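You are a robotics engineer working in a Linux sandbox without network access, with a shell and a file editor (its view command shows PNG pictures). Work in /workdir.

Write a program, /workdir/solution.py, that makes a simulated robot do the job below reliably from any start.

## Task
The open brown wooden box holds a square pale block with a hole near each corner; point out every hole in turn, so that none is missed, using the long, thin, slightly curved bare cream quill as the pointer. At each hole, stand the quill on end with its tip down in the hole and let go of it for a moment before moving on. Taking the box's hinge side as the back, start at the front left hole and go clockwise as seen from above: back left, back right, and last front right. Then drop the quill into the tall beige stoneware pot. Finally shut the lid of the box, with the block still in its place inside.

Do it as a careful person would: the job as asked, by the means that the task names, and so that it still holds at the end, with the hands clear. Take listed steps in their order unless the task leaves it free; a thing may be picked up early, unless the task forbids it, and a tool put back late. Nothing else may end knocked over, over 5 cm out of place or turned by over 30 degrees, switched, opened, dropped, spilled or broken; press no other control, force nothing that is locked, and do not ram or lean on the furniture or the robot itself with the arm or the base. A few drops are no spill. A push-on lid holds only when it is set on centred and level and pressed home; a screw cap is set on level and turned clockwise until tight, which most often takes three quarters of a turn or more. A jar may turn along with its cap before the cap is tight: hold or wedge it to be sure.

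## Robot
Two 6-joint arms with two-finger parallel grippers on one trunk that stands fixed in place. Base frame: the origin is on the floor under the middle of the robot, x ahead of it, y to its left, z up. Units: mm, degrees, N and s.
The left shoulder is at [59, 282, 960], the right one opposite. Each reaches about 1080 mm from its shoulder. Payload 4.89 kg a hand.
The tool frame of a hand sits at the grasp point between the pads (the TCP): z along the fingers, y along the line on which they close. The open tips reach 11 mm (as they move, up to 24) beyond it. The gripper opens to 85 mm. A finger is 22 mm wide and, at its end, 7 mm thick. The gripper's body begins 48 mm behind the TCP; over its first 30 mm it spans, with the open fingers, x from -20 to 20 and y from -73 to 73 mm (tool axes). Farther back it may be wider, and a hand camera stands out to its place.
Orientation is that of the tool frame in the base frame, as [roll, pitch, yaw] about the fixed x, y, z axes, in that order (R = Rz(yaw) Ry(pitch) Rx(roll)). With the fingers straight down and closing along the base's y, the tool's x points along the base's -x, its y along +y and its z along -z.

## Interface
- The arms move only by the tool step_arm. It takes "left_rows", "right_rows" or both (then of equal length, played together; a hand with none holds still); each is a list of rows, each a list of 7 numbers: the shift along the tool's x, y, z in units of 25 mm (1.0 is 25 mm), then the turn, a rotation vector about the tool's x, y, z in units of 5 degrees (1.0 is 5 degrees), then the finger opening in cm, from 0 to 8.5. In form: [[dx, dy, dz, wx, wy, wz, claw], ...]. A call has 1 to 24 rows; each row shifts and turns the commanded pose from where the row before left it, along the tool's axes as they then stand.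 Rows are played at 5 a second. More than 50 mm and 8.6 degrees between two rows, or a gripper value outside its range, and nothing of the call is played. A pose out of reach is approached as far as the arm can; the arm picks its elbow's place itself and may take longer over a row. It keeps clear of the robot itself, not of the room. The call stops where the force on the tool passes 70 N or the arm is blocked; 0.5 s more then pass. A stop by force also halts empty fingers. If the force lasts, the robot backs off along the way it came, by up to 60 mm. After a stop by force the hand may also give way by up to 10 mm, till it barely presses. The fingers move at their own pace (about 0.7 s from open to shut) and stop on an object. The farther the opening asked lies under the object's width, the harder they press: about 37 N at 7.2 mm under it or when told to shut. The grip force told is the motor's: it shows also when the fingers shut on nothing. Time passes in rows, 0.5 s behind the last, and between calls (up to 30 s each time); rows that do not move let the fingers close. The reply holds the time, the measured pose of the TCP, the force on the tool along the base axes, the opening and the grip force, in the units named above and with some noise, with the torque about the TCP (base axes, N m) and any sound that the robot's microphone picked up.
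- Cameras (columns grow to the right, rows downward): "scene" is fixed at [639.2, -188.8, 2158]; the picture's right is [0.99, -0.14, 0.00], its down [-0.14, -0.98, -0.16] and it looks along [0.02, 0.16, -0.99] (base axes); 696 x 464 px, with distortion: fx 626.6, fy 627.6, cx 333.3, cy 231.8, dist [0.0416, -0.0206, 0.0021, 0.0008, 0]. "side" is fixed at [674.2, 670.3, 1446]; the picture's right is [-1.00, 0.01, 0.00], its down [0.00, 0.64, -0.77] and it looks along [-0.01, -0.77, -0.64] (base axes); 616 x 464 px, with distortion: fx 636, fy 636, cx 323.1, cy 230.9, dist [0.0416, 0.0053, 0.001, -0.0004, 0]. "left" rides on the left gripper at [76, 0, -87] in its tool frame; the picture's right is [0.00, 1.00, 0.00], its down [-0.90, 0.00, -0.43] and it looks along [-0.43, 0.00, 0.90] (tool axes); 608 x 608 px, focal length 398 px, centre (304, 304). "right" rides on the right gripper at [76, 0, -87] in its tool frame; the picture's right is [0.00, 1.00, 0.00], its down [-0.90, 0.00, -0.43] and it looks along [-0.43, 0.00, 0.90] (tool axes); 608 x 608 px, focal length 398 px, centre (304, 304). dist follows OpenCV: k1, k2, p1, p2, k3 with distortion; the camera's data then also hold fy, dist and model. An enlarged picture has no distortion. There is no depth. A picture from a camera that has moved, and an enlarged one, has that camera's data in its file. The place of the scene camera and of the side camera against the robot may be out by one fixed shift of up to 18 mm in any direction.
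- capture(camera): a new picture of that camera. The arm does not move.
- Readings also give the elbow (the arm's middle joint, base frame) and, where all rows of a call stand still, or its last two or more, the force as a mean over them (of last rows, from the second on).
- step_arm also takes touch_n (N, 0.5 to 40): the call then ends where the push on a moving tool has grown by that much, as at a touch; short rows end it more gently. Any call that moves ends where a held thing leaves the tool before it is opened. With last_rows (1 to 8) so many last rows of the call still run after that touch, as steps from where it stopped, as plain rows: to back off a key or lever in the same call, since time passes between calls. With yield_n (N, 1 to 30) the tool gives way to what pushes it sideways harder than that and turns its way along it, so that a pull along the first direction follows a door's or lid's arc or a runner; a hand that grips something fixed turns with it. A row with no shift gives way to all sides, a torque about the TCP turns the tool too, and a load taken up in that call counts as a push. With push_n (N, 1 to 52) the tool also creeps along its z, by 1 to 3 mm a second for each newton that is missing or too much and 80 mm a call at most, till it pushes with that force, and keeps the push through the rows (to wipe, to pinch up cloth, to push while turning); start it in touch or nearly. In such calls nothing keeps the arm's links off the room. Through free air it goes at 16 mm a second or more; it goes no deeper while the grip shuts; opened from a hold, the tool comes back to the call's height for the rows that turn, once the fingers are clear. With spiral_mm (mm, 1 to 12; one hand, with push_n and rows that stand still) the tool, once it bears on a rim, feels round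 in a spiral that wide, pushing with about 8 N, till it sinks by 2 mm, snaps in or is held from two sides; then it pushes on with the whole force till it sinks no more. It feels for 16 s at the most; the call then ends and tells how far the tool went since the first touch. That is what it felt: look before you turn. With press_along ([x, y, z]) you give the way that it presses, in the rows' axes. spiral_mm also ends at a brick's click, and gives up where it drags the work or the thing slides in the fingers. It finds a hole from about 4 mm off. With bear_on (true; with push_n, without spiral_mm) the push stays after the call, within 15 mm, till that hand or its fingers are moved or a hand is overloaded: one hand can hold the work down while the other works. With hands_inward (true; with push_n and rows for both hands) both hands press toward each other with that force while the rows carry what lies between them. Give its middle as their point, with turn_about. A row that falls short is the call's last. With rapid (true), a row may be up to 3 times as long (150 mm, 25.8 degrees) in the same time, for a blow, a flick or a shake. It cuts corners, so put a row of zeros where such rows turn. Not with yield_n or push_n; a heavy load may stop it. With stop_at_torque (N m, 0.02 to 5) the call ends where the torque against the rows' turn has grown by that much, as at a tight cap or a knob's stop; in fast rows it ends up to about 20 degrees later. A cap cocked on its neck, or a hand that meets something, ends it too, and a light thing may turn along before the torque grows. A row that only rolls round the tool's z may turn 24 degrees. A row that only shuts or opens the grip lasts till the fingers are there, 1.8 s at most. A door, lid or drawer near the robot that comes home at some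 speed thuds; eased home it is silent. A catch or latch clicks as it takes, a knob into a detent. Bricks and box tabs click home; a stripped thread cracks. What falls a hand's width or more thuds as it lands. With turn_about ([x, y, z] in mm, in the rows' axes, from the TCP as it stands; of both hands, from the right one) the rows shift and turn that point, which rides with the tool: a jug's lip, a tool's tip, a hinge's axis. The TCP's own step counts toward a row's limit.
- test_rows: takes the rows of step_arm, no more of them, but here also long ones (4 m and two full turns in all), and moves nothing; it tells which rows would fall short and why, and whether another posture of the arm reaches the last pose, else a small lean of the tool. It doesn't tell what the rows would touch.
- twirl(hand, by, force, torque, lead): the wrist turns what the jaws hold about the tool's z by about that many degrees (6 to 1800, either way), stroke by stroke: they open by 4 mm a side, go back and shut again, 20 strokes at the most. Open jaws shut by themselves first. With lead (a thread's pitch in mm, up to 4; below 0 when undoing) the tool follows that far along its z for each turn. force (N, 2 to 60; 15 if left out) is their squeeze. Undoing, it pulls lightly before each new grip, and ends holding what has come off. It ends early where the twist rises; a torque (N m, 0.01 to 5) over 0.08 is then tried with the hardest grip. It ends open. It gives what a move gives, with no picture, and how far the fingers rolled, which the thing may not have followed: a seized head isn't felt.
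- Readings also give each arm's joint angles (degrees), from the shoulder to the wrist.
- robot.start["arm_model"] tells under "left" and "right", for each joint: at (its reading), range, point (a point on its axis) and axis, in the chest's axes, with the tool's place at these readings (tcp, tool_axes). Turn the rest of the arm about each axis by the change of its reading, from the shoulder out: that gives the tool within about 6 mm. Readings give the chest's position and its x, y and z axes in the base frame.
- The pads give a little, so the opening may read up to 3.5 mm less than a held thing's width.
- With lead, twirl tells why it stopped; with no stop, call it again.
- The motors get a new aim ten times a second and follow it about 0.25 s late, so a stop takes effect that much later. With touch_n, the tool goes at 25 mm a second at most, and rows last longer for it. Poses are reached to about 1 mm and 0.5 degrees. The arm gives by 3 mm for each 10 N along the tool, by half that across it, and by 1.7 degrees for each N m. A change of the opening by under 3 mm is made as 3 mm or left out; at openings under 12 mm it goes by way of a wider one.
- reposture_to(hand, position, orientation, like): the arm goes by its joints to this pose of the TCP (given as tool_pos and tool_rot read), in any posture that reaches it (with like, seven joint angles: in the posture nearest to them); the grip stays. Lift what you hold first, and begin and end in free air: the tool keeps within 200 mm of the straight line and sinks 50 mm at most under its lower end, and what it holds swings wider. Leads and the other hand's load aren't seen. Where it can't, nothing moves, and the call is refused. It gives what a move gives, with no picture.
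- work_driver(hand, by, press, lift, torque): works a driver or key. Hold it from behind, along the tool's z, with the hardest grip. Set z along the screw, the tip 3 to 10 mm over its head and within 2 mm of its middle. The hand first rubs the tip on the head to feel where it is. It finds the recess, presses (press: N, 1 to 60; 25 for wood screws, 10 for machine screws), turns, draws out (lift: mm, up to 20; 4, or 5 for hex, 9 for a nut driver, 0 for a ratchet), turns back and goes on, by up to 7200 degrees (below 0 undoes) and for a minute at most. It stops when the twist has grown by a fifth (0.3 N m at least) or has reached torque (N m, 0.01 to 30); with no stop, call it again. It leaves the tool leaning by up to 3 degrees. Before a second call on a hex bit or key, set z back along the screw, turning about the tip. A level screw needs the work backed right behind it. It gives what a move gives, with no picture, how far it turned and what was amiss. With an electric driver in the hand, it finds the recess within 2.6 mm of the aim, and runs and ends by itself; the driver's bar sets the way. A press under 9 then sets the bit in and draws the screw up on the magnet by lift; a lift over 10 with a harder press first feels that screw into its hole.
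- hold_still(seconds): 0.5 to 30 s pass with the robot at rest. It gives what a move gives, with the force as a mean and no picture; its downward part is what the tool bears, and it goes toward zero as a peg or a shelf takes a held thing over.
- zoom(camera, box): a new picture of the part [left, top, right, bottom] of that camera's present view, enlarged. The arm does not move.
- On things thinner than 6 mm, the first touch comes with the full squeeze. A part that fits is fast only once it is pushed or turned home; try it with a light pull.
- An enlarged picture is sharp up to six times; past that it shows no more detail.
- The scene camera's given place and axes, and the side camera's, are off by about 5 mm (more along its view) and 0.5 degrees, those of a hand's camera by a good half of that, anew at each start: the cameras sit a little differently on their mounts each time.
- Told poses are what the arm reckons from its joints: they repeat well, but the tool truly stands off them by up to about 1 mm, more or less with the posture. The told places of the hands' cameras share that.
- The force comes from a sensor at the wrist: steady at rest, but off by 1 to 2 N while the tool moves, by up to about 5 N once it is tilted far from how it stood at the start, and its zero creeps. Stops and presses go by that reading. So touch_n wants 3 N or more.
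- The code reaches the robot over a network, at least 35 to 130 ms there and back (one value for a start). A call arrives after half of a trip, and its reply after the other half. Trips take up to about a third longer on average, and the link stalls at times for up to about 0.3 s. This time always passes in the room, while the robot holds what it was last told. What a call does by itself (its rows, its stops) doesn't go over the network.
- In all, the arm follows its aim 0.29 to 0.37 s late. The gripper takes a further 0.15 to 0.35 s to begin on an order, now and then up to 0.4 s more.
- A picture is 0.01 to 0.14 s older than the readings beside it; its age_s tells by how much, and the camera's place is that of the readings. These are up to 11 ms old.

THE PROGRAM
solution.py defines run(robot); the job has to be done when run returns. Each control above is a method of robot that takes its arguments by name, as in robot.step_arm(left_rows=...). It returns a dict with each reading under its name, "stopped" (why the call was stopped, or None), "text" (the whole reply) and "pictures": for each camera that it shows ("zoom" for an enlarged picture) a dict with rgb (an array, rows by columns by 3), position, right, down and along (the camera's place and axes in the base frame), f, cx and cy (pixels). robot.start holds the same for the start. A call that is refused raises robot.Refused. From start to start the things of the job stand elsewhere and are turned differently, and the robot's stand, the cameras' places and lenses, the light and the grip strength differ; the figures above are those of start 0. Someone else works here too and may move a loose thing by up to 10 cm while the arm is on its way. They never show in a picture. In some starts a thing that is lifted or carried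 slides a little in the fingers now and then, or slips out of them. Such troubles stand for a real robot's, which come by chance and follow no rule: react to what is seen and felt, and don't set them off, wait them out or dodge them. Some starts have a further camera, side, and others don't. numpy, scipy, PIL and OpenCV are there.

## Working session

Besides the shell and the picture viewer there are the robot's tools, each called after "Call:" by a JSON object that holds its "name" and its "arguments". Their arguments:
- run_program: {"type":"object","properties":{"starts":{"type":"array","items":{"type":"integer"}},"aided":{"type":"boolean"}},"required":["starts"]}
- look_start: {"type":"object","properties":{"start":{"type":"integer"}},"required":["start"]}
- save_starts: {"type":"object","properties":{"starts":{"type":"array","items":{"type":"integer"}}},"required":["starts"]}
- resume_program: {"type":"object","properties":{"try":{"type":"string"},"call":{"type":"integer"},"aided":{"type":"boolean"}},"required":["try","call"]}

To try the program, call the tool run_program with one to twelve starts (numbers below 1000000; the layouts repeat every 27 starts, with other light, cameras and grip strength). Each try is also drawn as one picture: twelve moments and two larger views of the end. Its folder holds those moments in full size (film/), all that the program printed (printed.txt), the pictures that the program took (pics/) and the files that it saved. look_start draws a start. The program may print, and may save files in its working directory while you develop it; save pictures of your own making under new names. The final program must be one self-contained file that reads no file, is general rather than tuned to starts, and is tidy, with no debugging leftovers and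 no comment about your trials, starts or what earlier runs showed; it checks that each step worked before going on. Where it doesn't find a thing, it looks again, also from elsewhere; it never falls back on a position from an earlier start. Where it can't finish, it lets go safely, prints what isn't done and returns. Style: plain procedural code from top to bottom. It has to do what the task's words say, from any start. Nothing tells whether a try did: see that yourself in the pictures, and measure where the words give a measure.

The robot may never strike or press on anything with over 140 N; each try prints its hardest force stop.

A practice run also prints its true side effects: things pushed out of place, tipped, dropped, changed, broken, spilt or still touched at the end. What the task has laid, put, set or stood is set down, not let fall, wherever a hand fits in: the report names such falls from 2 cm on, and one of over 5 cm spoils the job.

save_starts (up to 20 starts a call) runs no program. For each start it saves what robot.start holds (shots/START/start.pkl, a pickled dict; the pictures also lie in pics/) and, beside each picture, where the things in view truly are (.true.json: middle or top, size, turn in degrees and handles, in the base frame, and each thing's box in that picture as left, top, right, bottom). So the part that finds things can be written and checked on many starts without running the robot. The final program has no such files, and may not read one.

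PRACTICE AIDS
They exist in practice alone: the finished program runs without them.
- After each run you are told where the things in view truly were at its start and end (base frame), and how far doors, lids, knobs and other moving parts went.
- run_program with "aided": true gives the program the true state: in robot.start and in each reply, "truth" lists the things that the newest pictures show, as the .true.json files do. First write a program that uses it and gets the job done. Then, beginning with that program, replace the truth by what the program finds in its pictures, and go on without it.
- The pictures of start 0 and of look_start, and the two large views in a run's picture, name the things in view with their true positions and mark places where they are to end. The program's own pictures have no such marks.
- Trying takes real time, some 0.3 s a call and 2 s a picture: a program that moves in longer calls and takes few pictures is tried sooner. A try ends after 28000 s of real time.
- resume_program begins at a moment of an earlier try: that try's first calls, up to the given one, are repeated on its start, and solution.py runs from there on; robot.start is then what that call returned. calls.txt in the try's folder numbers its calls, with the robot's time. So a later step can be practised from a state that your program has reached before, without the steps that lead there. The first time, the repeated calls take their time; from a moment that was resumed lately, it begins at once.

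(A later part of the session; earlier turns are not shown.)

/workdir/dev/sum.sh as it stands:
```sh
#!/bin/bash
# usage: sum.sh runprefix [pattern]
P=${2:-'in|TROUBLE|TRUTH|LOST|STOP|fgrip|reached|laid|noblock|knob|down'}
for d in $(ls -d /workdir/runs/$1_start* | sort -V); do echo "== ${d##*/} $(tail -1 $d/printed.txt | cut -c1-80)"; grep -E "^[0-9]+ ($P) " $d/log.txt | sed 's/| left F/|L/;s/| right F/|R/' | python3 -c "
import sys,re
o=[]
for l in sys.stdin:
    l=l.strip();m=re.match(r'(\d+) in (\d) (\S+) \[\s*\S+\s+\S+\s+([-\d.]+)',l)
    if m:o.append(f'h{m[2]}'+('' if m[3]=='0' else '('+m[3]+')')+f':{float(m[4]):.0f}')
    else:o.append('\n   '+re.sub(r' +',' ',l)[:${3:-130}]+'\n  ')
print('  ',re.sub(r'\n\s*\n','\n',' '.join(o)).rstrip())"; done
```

```bash
cd /workdir; wc -l solution.py; dev/sum.sh 017; awk '$1>105' runs/017_start0/log.txt | grep -v -E ' (trouble|over) ' | cut -c1-200 | head -40
```

```text
1645 solution.py
== 017_start0 Not done (the quill isn't found): pointing out the front left hole, pointing out
   
   135 LOST left stopped in row 8 (left hand): the held thing left the tool; the commanded pose is now the measured one [-282.27 139.
   135 TROUBLE point_out the quill has left the fingers
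   135 TRUTH ([549.0, 340.0, 2.0], 146.0, 0)
   218 TROUBLE point_out the quill isn't found
   218 TRUTH ([549.0, 340.0, 2.0], 146.0, 0)
   301 LOST right stopped in row 10 (right hand): the held thing left the tool; the commanded pose is now the measured one [-18.09 19
   301 TROUBLE point_out the quill has left the fingers
   301 TRUTH ([549.0, 340.0, 2.0], 146.0, 0)
   395 TROUBLE point_out the quill isn't found
   395 TRUTH ([549.0, 340.0, 2.0], 146.0, 0)
== 017_start3 Not done (the block with the holes isn't found): shutting the lid.
   
   143 LOST left stopped in row 18 (left hand): the held thing left the tool; the commanded pose is now the measured one [-77.72 59.6
   143 TROUBLE point_out the quill has left the fingers
   143 TRUTH ([745.0, 542.0, 762.0], 82.0, 0)
   h0:-12 h1:-12 h2:-12 h3:-12 
   416 knob -4 |L [-0.4, -0.4, -0.3] w 11.6 19.0
   427 down [ 0.78 -0.04 -0.09] |L [-0.4, 1.4, 2.6] w 11.6 18.8
   439 TROUBLE shut_lid the lid isn't seen to be shut
   439 TRUTH ([788.0, -303.0, 823.0], 127.0, 99)
   449 noblock 089
   502 TROUBLE shut_lid the block with the holes isn't found
   502 TRUTH ([788.0, -303.0, 823.0], 127.0, 99)
   514 noblock 105
   570 TROUBLE shut_lid the block with the holes isn't found
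   570 TRUTH ([788.0, -303.0, 823.0], 127.0, 99)
   581 noblock 117
   637 TROUBLE shut_lid the block with the holes isn't found
   637 TRUTH ([788.0, -303.0, 823.0], 127.0, 99)
== 017_start5 Done.
   h0:-12 h1:-13 h2:-11 h3:-12 
   333 knob -4 |L [1.0, -0.1, 0.5] w 11.9 16.0
   344 down [ 0.71 -0.29 -0.13] |L [1.9, 1.9, 2.2] w 11.6 19.4
   352 TROUBLE shut_lid the lid isn't seen to be shut
   352 TRUTH ([760.0, -85.0, 823.0], -173.0, 106)
   352 noblock 057
   413 TROUBLE shut_lid the block with the holes isn't found
   413 TRUTH ([760.0, -85.0, 823.0], -173.0, 106)
== 017_start7 TypeError: slice indices must be integers or None or have an __index__ method
   
   140 LOST left stopped in row 6 (left hand): the held thing left the tool; the commanded pose is now the measured one [ -82.24 -336
   140 TROUBLE point_out the quill has left the fingers
   140 TRUTH ([702.0, -179.0, 762.0], -136.0, 0)
   181 LOST left stopped in row 7 (left hand): the held thing left the tool; the commanded pose is now the measured one [ -81.37 -338
   181 TROUBLE point_out the quill has left the fingers
   181 TRUTH ([708.0, -183.0, 762.0], -134.0, 0)
   240 LOST left stopped in row 15 (left hand): the held thing left the tool; the commanded pose is now the measured one [-141.12 70.
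   240 TROUBLE point_out the quill has left the fingers
   240 TRUTH ([723.0, 276.0, 763.0], 17.0, 132)
   283 laid [ 0.48 -0.11 2.13] [692.23 275.43 763.68] |L [-0.1, -0.4, 1.0] w 3.5 19.8
   h0:-12 h1:-13 h2:-12 h3:0
== 017_start8 Not done (the block with the holes isn't found): shutting the lid.
   
   140 TROUBLE point_out the quill is no longer where it was seen
   140 TRUTH ([939.0, -83.0, 762.0], 68.0, 0)
   174 laid [ 0.48 0.01 -0.29] [ 910.71 -113.41 761.8 ] |R [0.1, 0.0, 1.3] w 3.9 40.3
   h0:-12 h1:-12 h2:-12 h3:-13 
   449 knob 2 |L [0.6, 0.2, 0.1] w 12.0 18.0
   459 down [-0.59 -0.1 0.38] |L [0.7, -1.0, -0.8] w 11.5 17.9
   468 TROUBLE shut_lid the lid isn't seen to be shut
   468 TRUTH ([849.0, -343.0, 823.0], -150.0, 99)
   468 noblock 090
   526 TROUBLE shut_lid the block with the holes isn't found
   526 TRUTH ([849.0, -343.0, 823.0], -150.0, 99)
   539 noblock 106
   598 TROUBLE shut_lid the block with the holes isn't found
   598 TRUTH ([849.0, -343.0, 823.0], -150.0, 99)
   610 noblock 122
   669 TROUBLE shut_lid the block with the holes isn't found
   669 TRUTH ([849.0, -343.0, 823.0], -150.0, 99)
== 017_start10 Done.
   h0:-12 h1:-12 h2:-12 h3:-12 
   334 knob 6 |L [-0.3, 0.2, -0.1] w 11.5 18.1
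   345 down [-0.22 0.29 -0.3 ] |L [1.1, -0.3, 2.9] w 11.5 17.3
== 017_start15 Not done (the fingers missed the knob): shutting the lid.
   
   133 laid [0.16 0.41 0.17] [711.29 139.81 762.05] |L [0.0, 0.4, 0.7] w 4.5 17.9
   h0:-12 h1:-12 h2:-11 h3:-12 
   352 knob 6 |L [0.3, -0.2, 0.3] w 11.5 2.9
   357 TROUBLE shut_lid the fingers missed the knob
   357 TRUTH ([771.0, -59.0, 823.0], 135.0, 104)
   367 knob 8 |L [0.0, -0.9, 0.8] w 11.5 4.5
   371 TROUBLE shut_lid the fingers missed the knob
   371 TRUTH ([771.0, -59.0, 823.0], 135.0, 104)
   386 knob 6 |L [0.7, 0.6, -0.2] w 11.5 4.7
   390 TROUBLE shut_lid the fingers missed the knob
   390 TRUTH ([771.0, -59.0, 823.0], 135.0, 104)
   401 knob 4 |L [0.0, 0.4, -0.4] w 11.5 2.6
   405 TROUBLE shut_lid the fingers missed the knob
   405 TRUTH ([771.0, -59.0, 823.0], 135.0, 104)
== 017_start17 Done.
   h0:-12 h1:-13 h2:-12 h3:-12 
   329 knob -4 |L [-0.4, -0.3, 2.1] w 11.5 17.3
   339 down [0.18 0.07 0.7 ] |L [2.1, -0.7, -2.3] w 11.5 17.4
112 ident 022 [713.99 116.76 762.03] -88.09 116.0 116.0 [0.59 0.22] 0.1
112 grip left (100.0, 26, 0)
120 lying 023 [715.46 116.66 762.02] -88.17 116.0 116.0 [120.0, 0.0]
121 lying 024 [715.25 117.12 762.02] -88.14 116.0 116.0 [120.0, 0.0]
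129 pinched | left F [0.1, 0.1, 3.2] w 2.7 31.3
135 LOST left stopped in row 8 (left hand): the held thing left the tool; the commanded pose is now the measured one [-282.27  139.88  165.36] [ 0.67 -0.71  0.24]
135 TROUBLE point_out the quill has left the fingers
135 TRUTH ([549.0, 340.0, 2.0], 146.0, 0)
143 ident 029 [944.26 -87.51 762.02] 74.86 89.5 89.5 [] 0.52
143 ident 030 [1098.56  229.11  762.03] 112.81 82.5 115.5 [] 0.54
143 ident 031 [886.   170.   762.03] 88.0 0.0 0.0 [] False
149 ident 033 [1063.75 -114.47  762.03] -24.74 116.0 116.0 [0.03] 0.47
149 ident 034 [1035.86 -102.65  762.09] 150.88 115.5 116.0 [0.04] 0.37
149 ident 035 [943.42 -92.85 762.03] 76.27 104.0 115.5 [] 0.33
149 ident 036 [893.63 173.93 762.07] 88.92 97.0 99.0 [0.03] 0.33
162 ident 038 [491.   -42.   762.03] 160.0 0.0 0.0 [] False
162 ident 039 [1044.11 -341.75  762.04] -3.6 115.5 115.5 [] 0.24
162 ident 040 [1068.9  -381.44  762.04] -1.05 115.0 115.0 [0.04] 0.99
162 ident 041 [1075.05 -343.18  762.04] -1.35 106.5 106.5 [] 0.59
168 ident 043 [948.61 -74.83 762.03] 73.8 116.0 116.0 [0.02] 0.65
168 ident 044 [950.85 101.98 761.96] 89.92 97.5 115.5 [] 1.18
168 ident 045 [788.   138.   762.03] 92.0 0.0 0.0 [] False
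168 ident 046 [ 941.77 -118.14  762.04] -96.22 79.0 115.5 [] 0.43
175 ident 048 [948.8  -79.67 762.01] -103.66 81.5 82.0 [] 0.61
175 ident 049 [907.   108.   762.03] 88.0 2.0 11.5 [] False
175 ident 050 [803.74 200.79 762.03] 85.27 15.5 33.5 [] 0.91
175 ident 051 [798.   163.   762.03] 88.0 0.0 0.0 [] False
181 ident 053 [1065.04 -343.58  762.04] -2.45 115.5 115.5 [] 0.43
181 ident 054 [1055.05 -145.85  762.1 ] -131.53 108.0 116.0 [0.] 0.2
181 ident 055 [1036.73 -101.44  762.14] 151.98 116.0 116.0 [0.02] 0.28
181 ident 056 [1073.01 -382.17  762.04] -0.46 114.0 115.5 [] 0.99
185 ident 058 [1041.32 -102.48  762.05] -27.77 115.5 115.5 [] 0.33
185 ident 059 [863.   103.   762.03] 0.0 0.0 0.0 [] False
185 ident 060 [923.89 156.98 762.04] 93.48 29.0 36.0 [] 0.54
185 ident 061 [943.01 -97.23 762.01] 75.75 93.5 95.0 [0.03] 0.6
194 ident 063 [923.69 179.02 762.04] 87.49 42.5 75.5 [] 0.45
194 ident 064 [815.   115.   762.03] 84.0 0.5 12.5 [] False
194 ident 065 [946.92 -91.25 762.03] 73.8 66.5 116.0 [0.11] 0.6
218 search 066 067 068 069
218 fallen [875.76 146.59 831.64] [ 0.01  1.   -0.06] [(80.5, 109.0, 39.5, [], 0.46), (109.5, 109.5, 106.5, [], 0.38), (51.5, 53.5, 40.5, [], 0.43), (98.0, 98.0, 77.5, [], 0.49)] 0.61 68.63
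```

View /workdir/runs/017_start0/film.png

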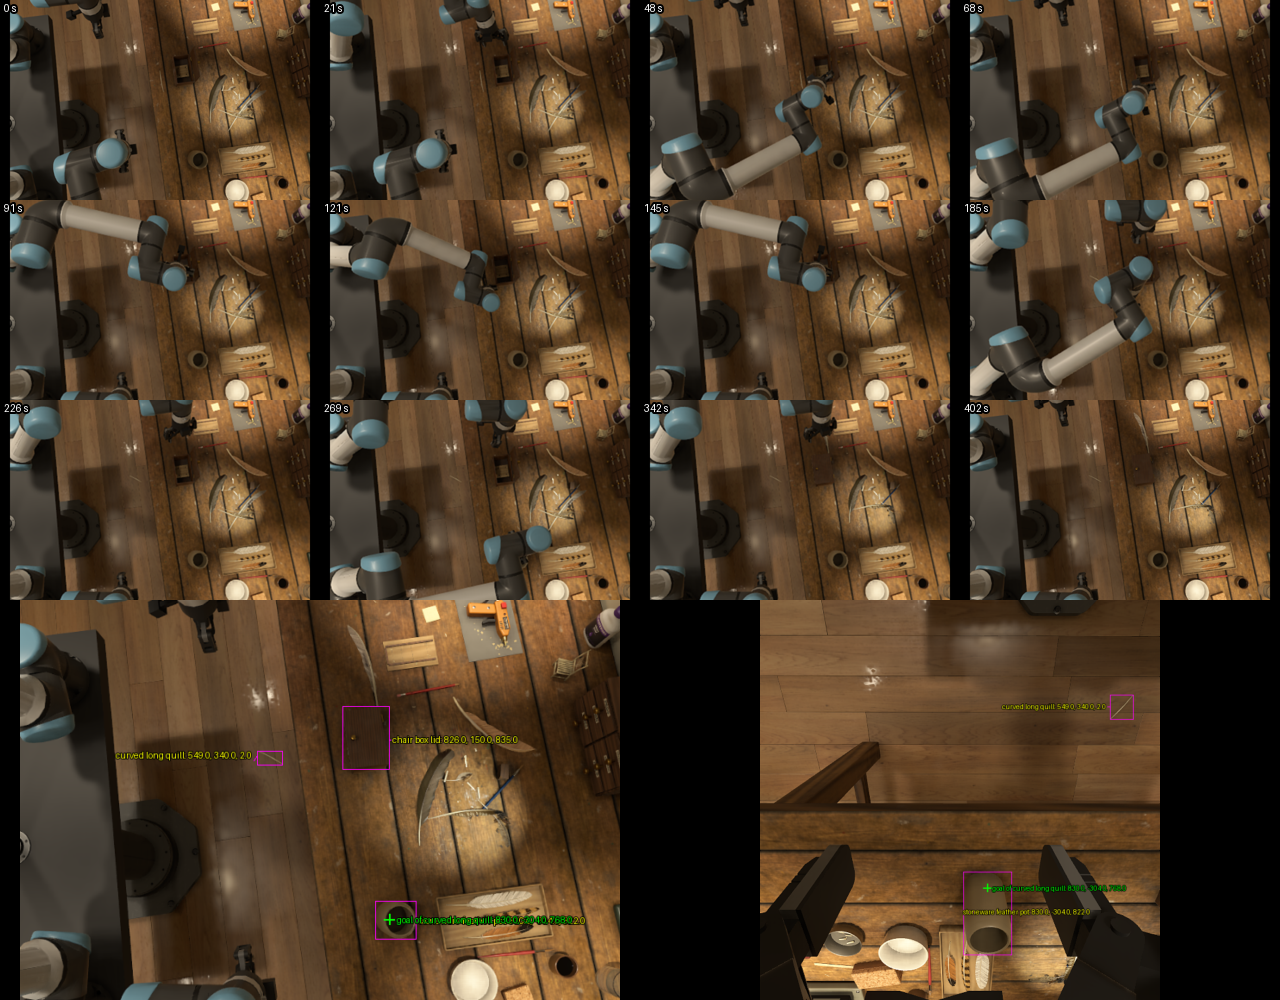

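```bash
cd /workdir; ls; ls dev; wc -l dev/*.py solution.py; cat dev/mk.sh; cat dev/p1_motion.py
```

```text
dev
pics
runs
shots
solution.py
start0
summ.py
base.py
dbg.py
ed.py
mk.sh
mont.py
off.py
p1_motion.py
p2_cam.py
p3_block.py
p4_quillsee.py
p5_pick.py
p6_holes.py
p7_end.py
sum.sh
   150 dev/base.py
    56 dev/dbg.py
     4 dev/ed.py
    14 dev/mont.py
    16 dev/off.py
   384 dev/p1_motion.py
   145 dev/p2_cam.py
   270 dev/p3_block.py
   206 dev/p4_quillsee.py
   273 dev/p5_pick.py
   135 dev/p6_holes.py
   176 dev/p7_end.py
  1645 solution.py
  3474 total
#!/bin/bash
cd /workdir; cat dev/p[0-9]_*.py dev/dbg.py "$@" > solution.py; python3 -c "import ast;ast.parse(open('solution.py').read())"
"""Point out the block's four holes with the quill, drop the quill into the pot and shut the box.

One hand works while the other one watches with its camera. Lengths are in mm, angles in degrees.
"""
import itertools
from types import SimpleNamespace

import cv2
import numpy as np
from scipy import ndimage, optimize
from scipy.spatial.transform import Rotation

UP = np.array([0.0, 0.0, 1.0])
HANDS = ("left", "right")
OTHER = {"left": "right", "right": "left"}

# The things. Their own frames have x towards the hinge, y to the left and z up from the table.
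BENCH_HEIGHT = 760.0
BOX_HALF, BOX_HEIGHT, BOX_WALL = np.array([45.0, 75.0]), 70.0, 6.0
HINGE, LID_LENGTH, LID_THICKNESS = np.array([47.0, 0.0, 71.0]), 98.0, 6.0
KNOB = np.array([-82.7, 0.0, 20.0])
BLOCK_HALF, BLOCK_TOP = 32.0, 23.2
HOLE_RADIUS, HOLE_DEPTH = 2.88, 12.0
HOLE_NAMES = ("front left", "back left", "back right", "front right")
HOLES = 19.0 * np.array([[-1, 1, 0], [1, 1, 0], [1, -1, 0], [-1, -1, 0]])
POT_RADIUS, POT_MOUTH, POT_HEIGHT = 42.0, 32.0, 125.0

# The quill's middle line: x runs from its tip to its cut end, y along its bow.
QUILL_LENGTH = 120.0
QUILL_X = [0, 1.5, 3, 10, 30, 51, 64, 80, 94, 108, 115, 120]
QUILL_BOW = [0, 0.1, 0.15, 0.5, 1.5, 2.6, 3.0, 2.8, 2.2, 1.4, 0.8, 0]
QUILL_RADIUS = [1.1, 1.6, 1.9, 2.0, 2.1, 2.05, 2.0, 1.85, 1.7, 1.55, 1.45, 1.15]

# The hand, in its tool frame.
FINGER_END, FINGER_HALF = 24.0, 11.0
LENS = np.array([76.0, 0.0, -87.0])
LENS_AXES = np.array([[0, -0.9021, -0.4315], [1, 0, 0], [0, -0.4315, 0.9021]])

# How the quill is held and carried.
GRIP_STATION, GRIP_DEPTH, PICK_OPENING, GRIP_OPENING = 100.0, 13.0, 14.0, 28.0
SKIM, HOVER = 16.0, 85.0

# Where the cameras go to look over the bench: hand, x, y, how far ahead it looks, roll.
LOOKOUTS = (("left", 780, 130, 0, 90), ("right", 780, -130, 0, -90), ("right", 780, -250, 0, 90),
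            ("left", 780, 130, 0, -90), ("left", 720, 250, 120, 0), ("right", 720, -250, 120, 0),
            ("right", 640, -60, 60, 0), ("left", 640, 60, 60, 0))

S = SimpleNamespace()


class Trouble(Exception):
    """A step didn't work."""


# ---------------------------------------------------------------- geometry

def norm(v):
    return np.linalg.norm(v, axis=-1)


def unit(v):
    v = np.asarray(v, float)
    return v / norm(v)[..., None]


def turn(vector):
    return Rotation.from_rotvec(np.asarray(vector, float), degrees=True).as_matrix()


def turn_between(a, b):
    """Rotation vector from orientation a to orientation b, in a's axes."""
    return Rotation.from_matrix(a.T @ b).as_rotvec(degrees=True)


def axes(z, x):
    z = unit(z)
    x = unit(x - z * np.dot(x, z))
    return np.column_stack([x, np.cross(z, x), z])


def place(frame, points):
    return frame[0] + np.asarray(points, float) @ frame[1].T


def local(frame, points):
    return (np.asarray(points, float) - frame[0]) @ frame[1]


def compose(outer, inner):
    return place(outer, inner[0]), outer[1] @ inner[1]


def inverse(frame):
    return -frame[0] @ frame[1], frame[1].T


def shifted(frame, shift):
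    return frame[0] + shift, frame[1]


def quill_line(x):
    x = np.asarray(x, float)
    return np.stack([x, np.interp(x, QUILL_X, QUILL_BOW), 0 * x], -1)


def tangent(quill, station):
    """The quill's direction at the station, away from its tip."""
    return unit(np.diff(place(quill, quill_line([max(station - 8, 0), station + 8])), axis=0)[0])


def level(heading):
    return np.array([np.cos(np.radians(heading)), np.sin(np.radians(heading)), 0.0])


def heading_of(direction):
    return np.degrees(np.arctan2(direction[1], direction[0]))


def lid_frame(angle, box=None):
    """Origin on the hinge; the lid runs along -x and its outer face looks along z."""
    return compose(box or S.box, (HINGE, turn([0, angle, 0])))


# ---------------------------------------------------------------- kinematics

def read_arm(start, hand):
    model = start["arm_model"][hand]
    point, axis, tcp = (np.array(model[key], float) for key in ("point", "axis", "tcp"))
    wrist = point[5] + axis[5] * np.dot(tcp - point[5], axis[5])
    links = [norm(v - axis[1] * np.dot(v, axis[1]))
             for v in (point[3] - point[1], point[4] - point[3], wrist - point[4])]
    return SimpleNamespace(sign=np.sign(axis[0][2]), base=point[0] + start["chest position"],
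                           offset=np.dot(wrist - point[0], axis[1]), links=links, tool=norm(tcp - wrist),
                           limits=np.array(model["range"], float)[[0, 1, 3, 4, 5, 6]])


def skeleton(hand, joints):
    """The tool's pose, and the arm's side direction, elbow, forearm end and wrist."""
    arm, q = S.arms[hand], np.radians(joints)
    ahead = np.array([np.cos(q[0]), arm.sign * np.sin(q[0]), 0])
    side = np.array([-ahead[1], ahead[0], 0])
    pitches = np.array([q[1], q[1] + q[2], q[1] + q[2] - q[3] + np.pi / 2, q[1] + q[2] - q[3]])
    upper, fore, link, back = np.outer(np.sin(pitches), ahead) + np.outer(np.cos(pitches), UP)
    elbow = arm.base + arm.links[0] * upper
    end = elbow + arm.links[1] * fore
    wrist = end + arm.links[2] * link + arm.offset * side
    z = arm.sign * np.cos(q[4]) * side - np.sin(q[4]) * back
    across = -arm.sign * np.cos(q[4]) * back - np.sin(q[4]) * side
    cos, sin = np.cos(q[5]), arm.sign * np.sin(q[5])
    orientation = np.column_stack([-link * cos - across * sin, link * sin - across * cos, z])
    return (wrist + arm.tool * z, orientation), side, elbow, end, wrist


def solve_arm(hand, pose):
    """Joint angles for a pose of the tool, or None where it lies beyond easy reach."""
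    arm, (position, orientation) = S.arms[hand], pose
    z = orientation[:, 2]
    wrist = position - arm.tool * z - arm.base
    if norm(wrist[:2]) < 250:
        return None
    heading = np.arctan2(wrist[1], wrist[0]) - np.arcsin(arm.offset / norm(wrist[:2]))
    ahead = np.array([np.cos(heading), np.sin(heading), 0])
    side = np.array([-ahead[1], ahead[0], 0])
    pitch = np.arctan2(-z @ ahead, -z[2])
    link = np.cos(pitch) * ahead - np.sin(pitch) * UP
    end = wrist - arm.links[2] * link
    a, b = arm.links[:2]
    cos = ((end @ ahead) ** 2 + end[2] ** 2 - a * a - b * b) / (2 * a * b)
    if abs(cos) > 1:
        return None
    elbow = np.arccos(cos)
    shoulder = np.arctan2(end @ ahead, end[2]) - np.arctan2(b * np.sin(elbow), a + b * cos)
    roll = np.arctan2(link @ orientation[:, 1], -link @ orientation[:, 0])
    joints = np.degrees([arm.sign * heading, shoulder, elbow, shoulder + elbow - pitch,
                         np.arccos(np.clip(arm.sign * z @ side, -1, 1)), arm.sign * roll])
    inside = np.all(joints > arm.limits[:, 0] + 4) and np.all(joints < arm.limits[:, 1] - 4)
    return joints if inside and joints[2] > 10 and 15 < joints[4] < 165 else None


def pose_of(hand):
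    angles = S.reading[hand + "_tool_rot"]
    return np.array(S.reading[hand + "_tool_pos"], float), Rotation.from_euler("xyz", angles, degrees=True).as_matrix()


def joints_of(hand):
    return np.array(S.reading[hand + "_joint angles"], float)[[0, 1, 3, 4, 5, 6]]


# ---------------------------------------------------------------- clearance

def hand_balls(opening):
    """Balls (x, y, z, radius) in the tool frame that cover the fingers, the camera and the wrist."""
    end = FINGER_END - 13 * (opening / 85) ** 3
    pad, knuckle = opening / 2 + 4, 52 + 0.13 * opening
    finger = [[x, pad, end - z, 6] for x in (-6, 6) for z in (5, 15, 25)]
    finger += [[0, pad + 8, end - 38, 15], [0, (pad + 8 + knuckle) / 2, end - 58, 17], [0, knuckle, end - 82, 16],
               [0, 22, -70, 26]]
    finger = np.array(finger, float)
    body = [[0, 0, -z, 42] for z in (105, 135, 165, 195)] + [[0, 0, -242, 52], [0, 0, -270, 46]]
    return np.vstack([finger, finger * [1, -1, 1, 1], body, [[-46, 0, -95, 34], [55, 0, -112, 20], [84, 0, -99, 32]]])


def arm_balls(hand, joints, opening):
    pose, side, elbow, end, wrist = skeleton(hand, joints)
    arm = S.arms[hand]
    balls = hand_balls(opening)
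    balls[:, :3] = place(pose, balls[:, :3])
    inward = side * arm.offset
    for a, b, count, radius in ((wrist, end + inward, 3, 48), (end + 1.1 * inward, end - 0.1 * inward, 4, 54),
                                (end, elbow, 8, 52), (elbow + inward, arm.base + inward, 6, 70)):
        balls = np.vstack([balls, np.column_stack([np.linspace(a, b, count), np.full(count, radius)])])
    return balls, pose


def quill_balls(quill):
    return np.column_stack([place(quill, quill_line(np.linspace(0, QUILL_LENGTH, 13))), np.full(13, 3.0)])


def slab_distance(frame, low, high, points):
    inside = local(frame, points)
    gap = np.maximum(np.array(low) - inside, inside - np.array(high))
    return norm(np.maximum(gap, 0)) + np.minimum(gap.max(1), 0)


def room_distance(points):
    """Distance of points from the box, its lid, the block and the pot."""
    distance = np.full(len(points), 500.0)
    if S.box is not None:
        inside = local(S.box, points)
        wall = np.abs((np.abs(inside[:, :2]) - BOX_HALF + BOX_WALL / 2).max(1)) - BOX_WALL / 2
        gap = np.column_stack([wall, inside[:, 2] - BOX_HEIGHT])
        distance = norm(np.maximum(gap, 0)) + np.minimum(gap.max(1), 0)
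        lid, half = lid_frame(S.lid), BOX_HALF[1]
        distance = np.minimum(distance, slab_distance(lid, [-LID_LENGTH, -half, 0], [0, half, LID_THICKNESS], points))
        distance = np.minimum(distance, slab_distance(lid, [-90, -8, 0], [-74, 8, 22], points))
        distance = np.minimum(distance, slab_distance(S.box, [*-BOX_HALF, 0], [*BOX_HALF, BOX_WALL], points))
        distance = np.minimum(distance, slab_distance(S.block, [-BLOCK_HALF] * 2 + [-20], [BLOCK_HALF] * 2 + [0], points))
    if S.pot is not None:
        radius = norm(points[:, :2] - S.pot[:2])
        gap = np.column_stack([np.maximum(radius - POT_RADIUS, POT_MOUTH - radius), points[:, 2] - S.pot[2]])
        distance = np.minimum(distance, norm(np.maximum(gap, 0)) + np.minimum(gap.max(1), 0))
    return distance


def ball_gap(a, b):
    return (norm(a[:, None, :3] - b[None, :, :3]) - a[:, None, 3] - b[None, :, 3]).min()


def other_balls(hand):
    return arm_balls(OTHER[hand], joints_of(OTHER[hand]), S.opening[OTHER[hand]])[0]


def clearances(hand, joints, opening, others):
    """Free room towards the table, the things on it, the other arm and a standing quill."""
    balls, pose = arm_balls(hand, joints, opening)
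    standing = 500.0 if S.standing is None else ball_gap(balls, quill_balls(S.standing))
    if S.holder == hand:
        balls = np.vstack([balls, quill_balls(compose(pose, S.grasp))])
    return np.array([(balls[:, 2] - balls[:, 3]).min() - S.table, (room_distance(balls[:, :3]) - balls[:, 3]).min(),
                     ball_gap(balls, others) if others is not None else 500.0, standing])


def is_free(hand, pose, opening, least=(15, 8, 15, -99), others=None):
    joints = solve_arm(hand, pose)
    return joints is not None and bool(np.all(clearances(hand, joints, opening, others) >= least))


# ---------------------------------------------------------------- moving

def play(hand, poses, rest=1, **options):
    """Send the hand through the poses. With touch_n it ends at a touch, and tells so; any other stop is trouble."""
    rows, last = [], pose_of(hand)
    claw = S.opening[hand] / 10
    for pose in poses:
        shift, spin = local(last, pose[0]) / 25, turn_between(last[1], pose[1]) / 5
        rows.append([*shift.tolist(), *spin.tolist(), claw])
        last = pose
    rows += [[0.0] * 6 + [claw]] * rest
    for first in range(0, len(rows), 24):
        S.reading = S.robot.step_arm(**{hand + "_rows": rows[first:first + 24]}, **options)
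        stopped = S.reading["stopped"]
        if S.holder == hand and not holds(hand):
            LOG('LOST', hand, stopped, held_quill()[0] - S.block[0], held_quill()[1][:, 0])
            raise Trouble("the quill has left the fingers")
        if stopped and "as much as was asked" in stopped:
            return True
        if stopped or "out of reach" in S.reading["text"]:
            raise Trouble(stopped or "a pose is out of reach")
    return False


def holds(hand):
    """Whether the fingers press on something as thin as the quill."""
    return S.reading[hand + "_grasp_force"] > 6 and 1.2 < S.reading[hand + "_gripper_width"] < 6


def line(a, b, step=30.0):
    spin = turn_between(a[1], b[1])
    count = int(max(norm(b[0] - a[0]) / step, norm(spin) / min(6, step / 2))) + 1
    return [(a[0] + (b[0] - a[0]) * t, a[1] @ turn(spin * t)) for t in np.arange(1, count + 1) / count]


def glide(hand, pose, step=30.0, **options):
    return play(hand, line(pose_of(hand), pose, step), **options)


def set_fingers(hand, opening):
    if S.opening[hand] != opening:
        S.opening[hand] = float(opening)
        play(hand, [], rest=4)


def swing(hand, a, b):
    """Poses from a to b: the point goes straight where it can, the turn follows the joints."""
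    qa, qb = solve_arm(hand, a), solve_arm(hand, b)
    qa = joints_of(hand) if qa is None else qa
    if qb is None:
        return None
    count = int(max(norm(b[0] - a[0]) / 28, np.abs(qb - qa).max() / 6)) + 1
    while True:
        times = np.arange(count + 1) / count
        joints = [qa + (qb - qa) * t for t in times]
        poses = [skeleton(hand, q)[0] for q in joints]
        direct = [(a[0] + (b[0] - a[0]) * t, pose[1]) for t, pose in zip(times, poses)]
        solved = [solve_arm(hand, pose) for pose in direct[1:]]
        if all(q is not None for q in solved) and np.abs(np.diff([qa] + solved, axis=0)).max() < 12:
            poses, joints = direct, [qa] + solved
        if all(norm(u[0] - v[0]) < 36 and norm(turn_between(u[1], v[1])) < 7 for u, v in zip(poses, poses[1:])):
            return list(zip(poses[1:], joints[1:]))
        count += 1 + count // 5


def raised(hand, pose, height):
    """The pose lifted, and drawn towards the shoulder as far as the reach asks."""
    home = unit((S.arms[hand].base - pose[0]) * [1, 1, 0])
    for back in range(0, 200, 20):
        candidate = shifted(pose, height * UP + back * home)
        if solve_arm(hand, candidate) is not None:
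            return candidate
    return pose


def route(hand, goal):
    """A free way to the goal, with more room to spare the farther it is from both ends."""
    start, joints = pose_of(hand), solve_arm(hand, goal)
    if joints is None:
        return None
    others, opening = other_balls(hand), S.opening[hand]
    ends = [(pose[0], clearances(hand, q, opening, others)) for pose, q in ((start, joints_of(hand)), (goal, joints))]
    heights = ((0, 0), (0, 50), (50, 0), (50, 50), (0, 120), (120, 0), (120, 120), (190, 190))
    for by_home, (first, last) in itertools.product((False, True), heights):
        stops = [start, raised(hand, start, first)][:1 + bool(first)] + [S.home[hand]] * by_home
        stops += [raised(hand, goal, last)] * bool(last) + [goal]
        legs = [swing(hand, a, b) for a, b in zip(stops, stops[1:])]
        if any(leg is None for leg in legs):
            continue
        path = [step for leg in legs for step in leg]
        for pose, q in path:
            need = np.array([55.0, 25.0, 25.0, 25.0])
            for position, room in ends:
                need = np.minimum(need, room - 2 + 0.2 * max(norm(pose[0] - position) - 15, 0))
            if np.any(clearances(hand, q, opening, others) < need):
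                break
        else:
            return [pose for pose, _ in path]
    return None


def travel(hand, goal):
    """Go to the goal by a free way; the other hand makes room if it has to."""
    joints = solve_arm(hand, goal)
    if joints is None:
        raise Trouble("a pose is out of reach")
    crowded = clearances(hand, joints, S.opening[hand], other_balls(hand))[2] < 12
    path = None if crowded else route(hand, goal)
    other = OTHER[hand]
    if path is None and norm(pose_of(other)[0] - S.home[other][0]) > 20:
        away = route(other, S.home[other])
        if away is not None:
            play(other, away)
            path = route(hand, goal)
    if path is None:
        raise Trouble("no free way for the %s hand" % hand)
    play(hand, path)
```

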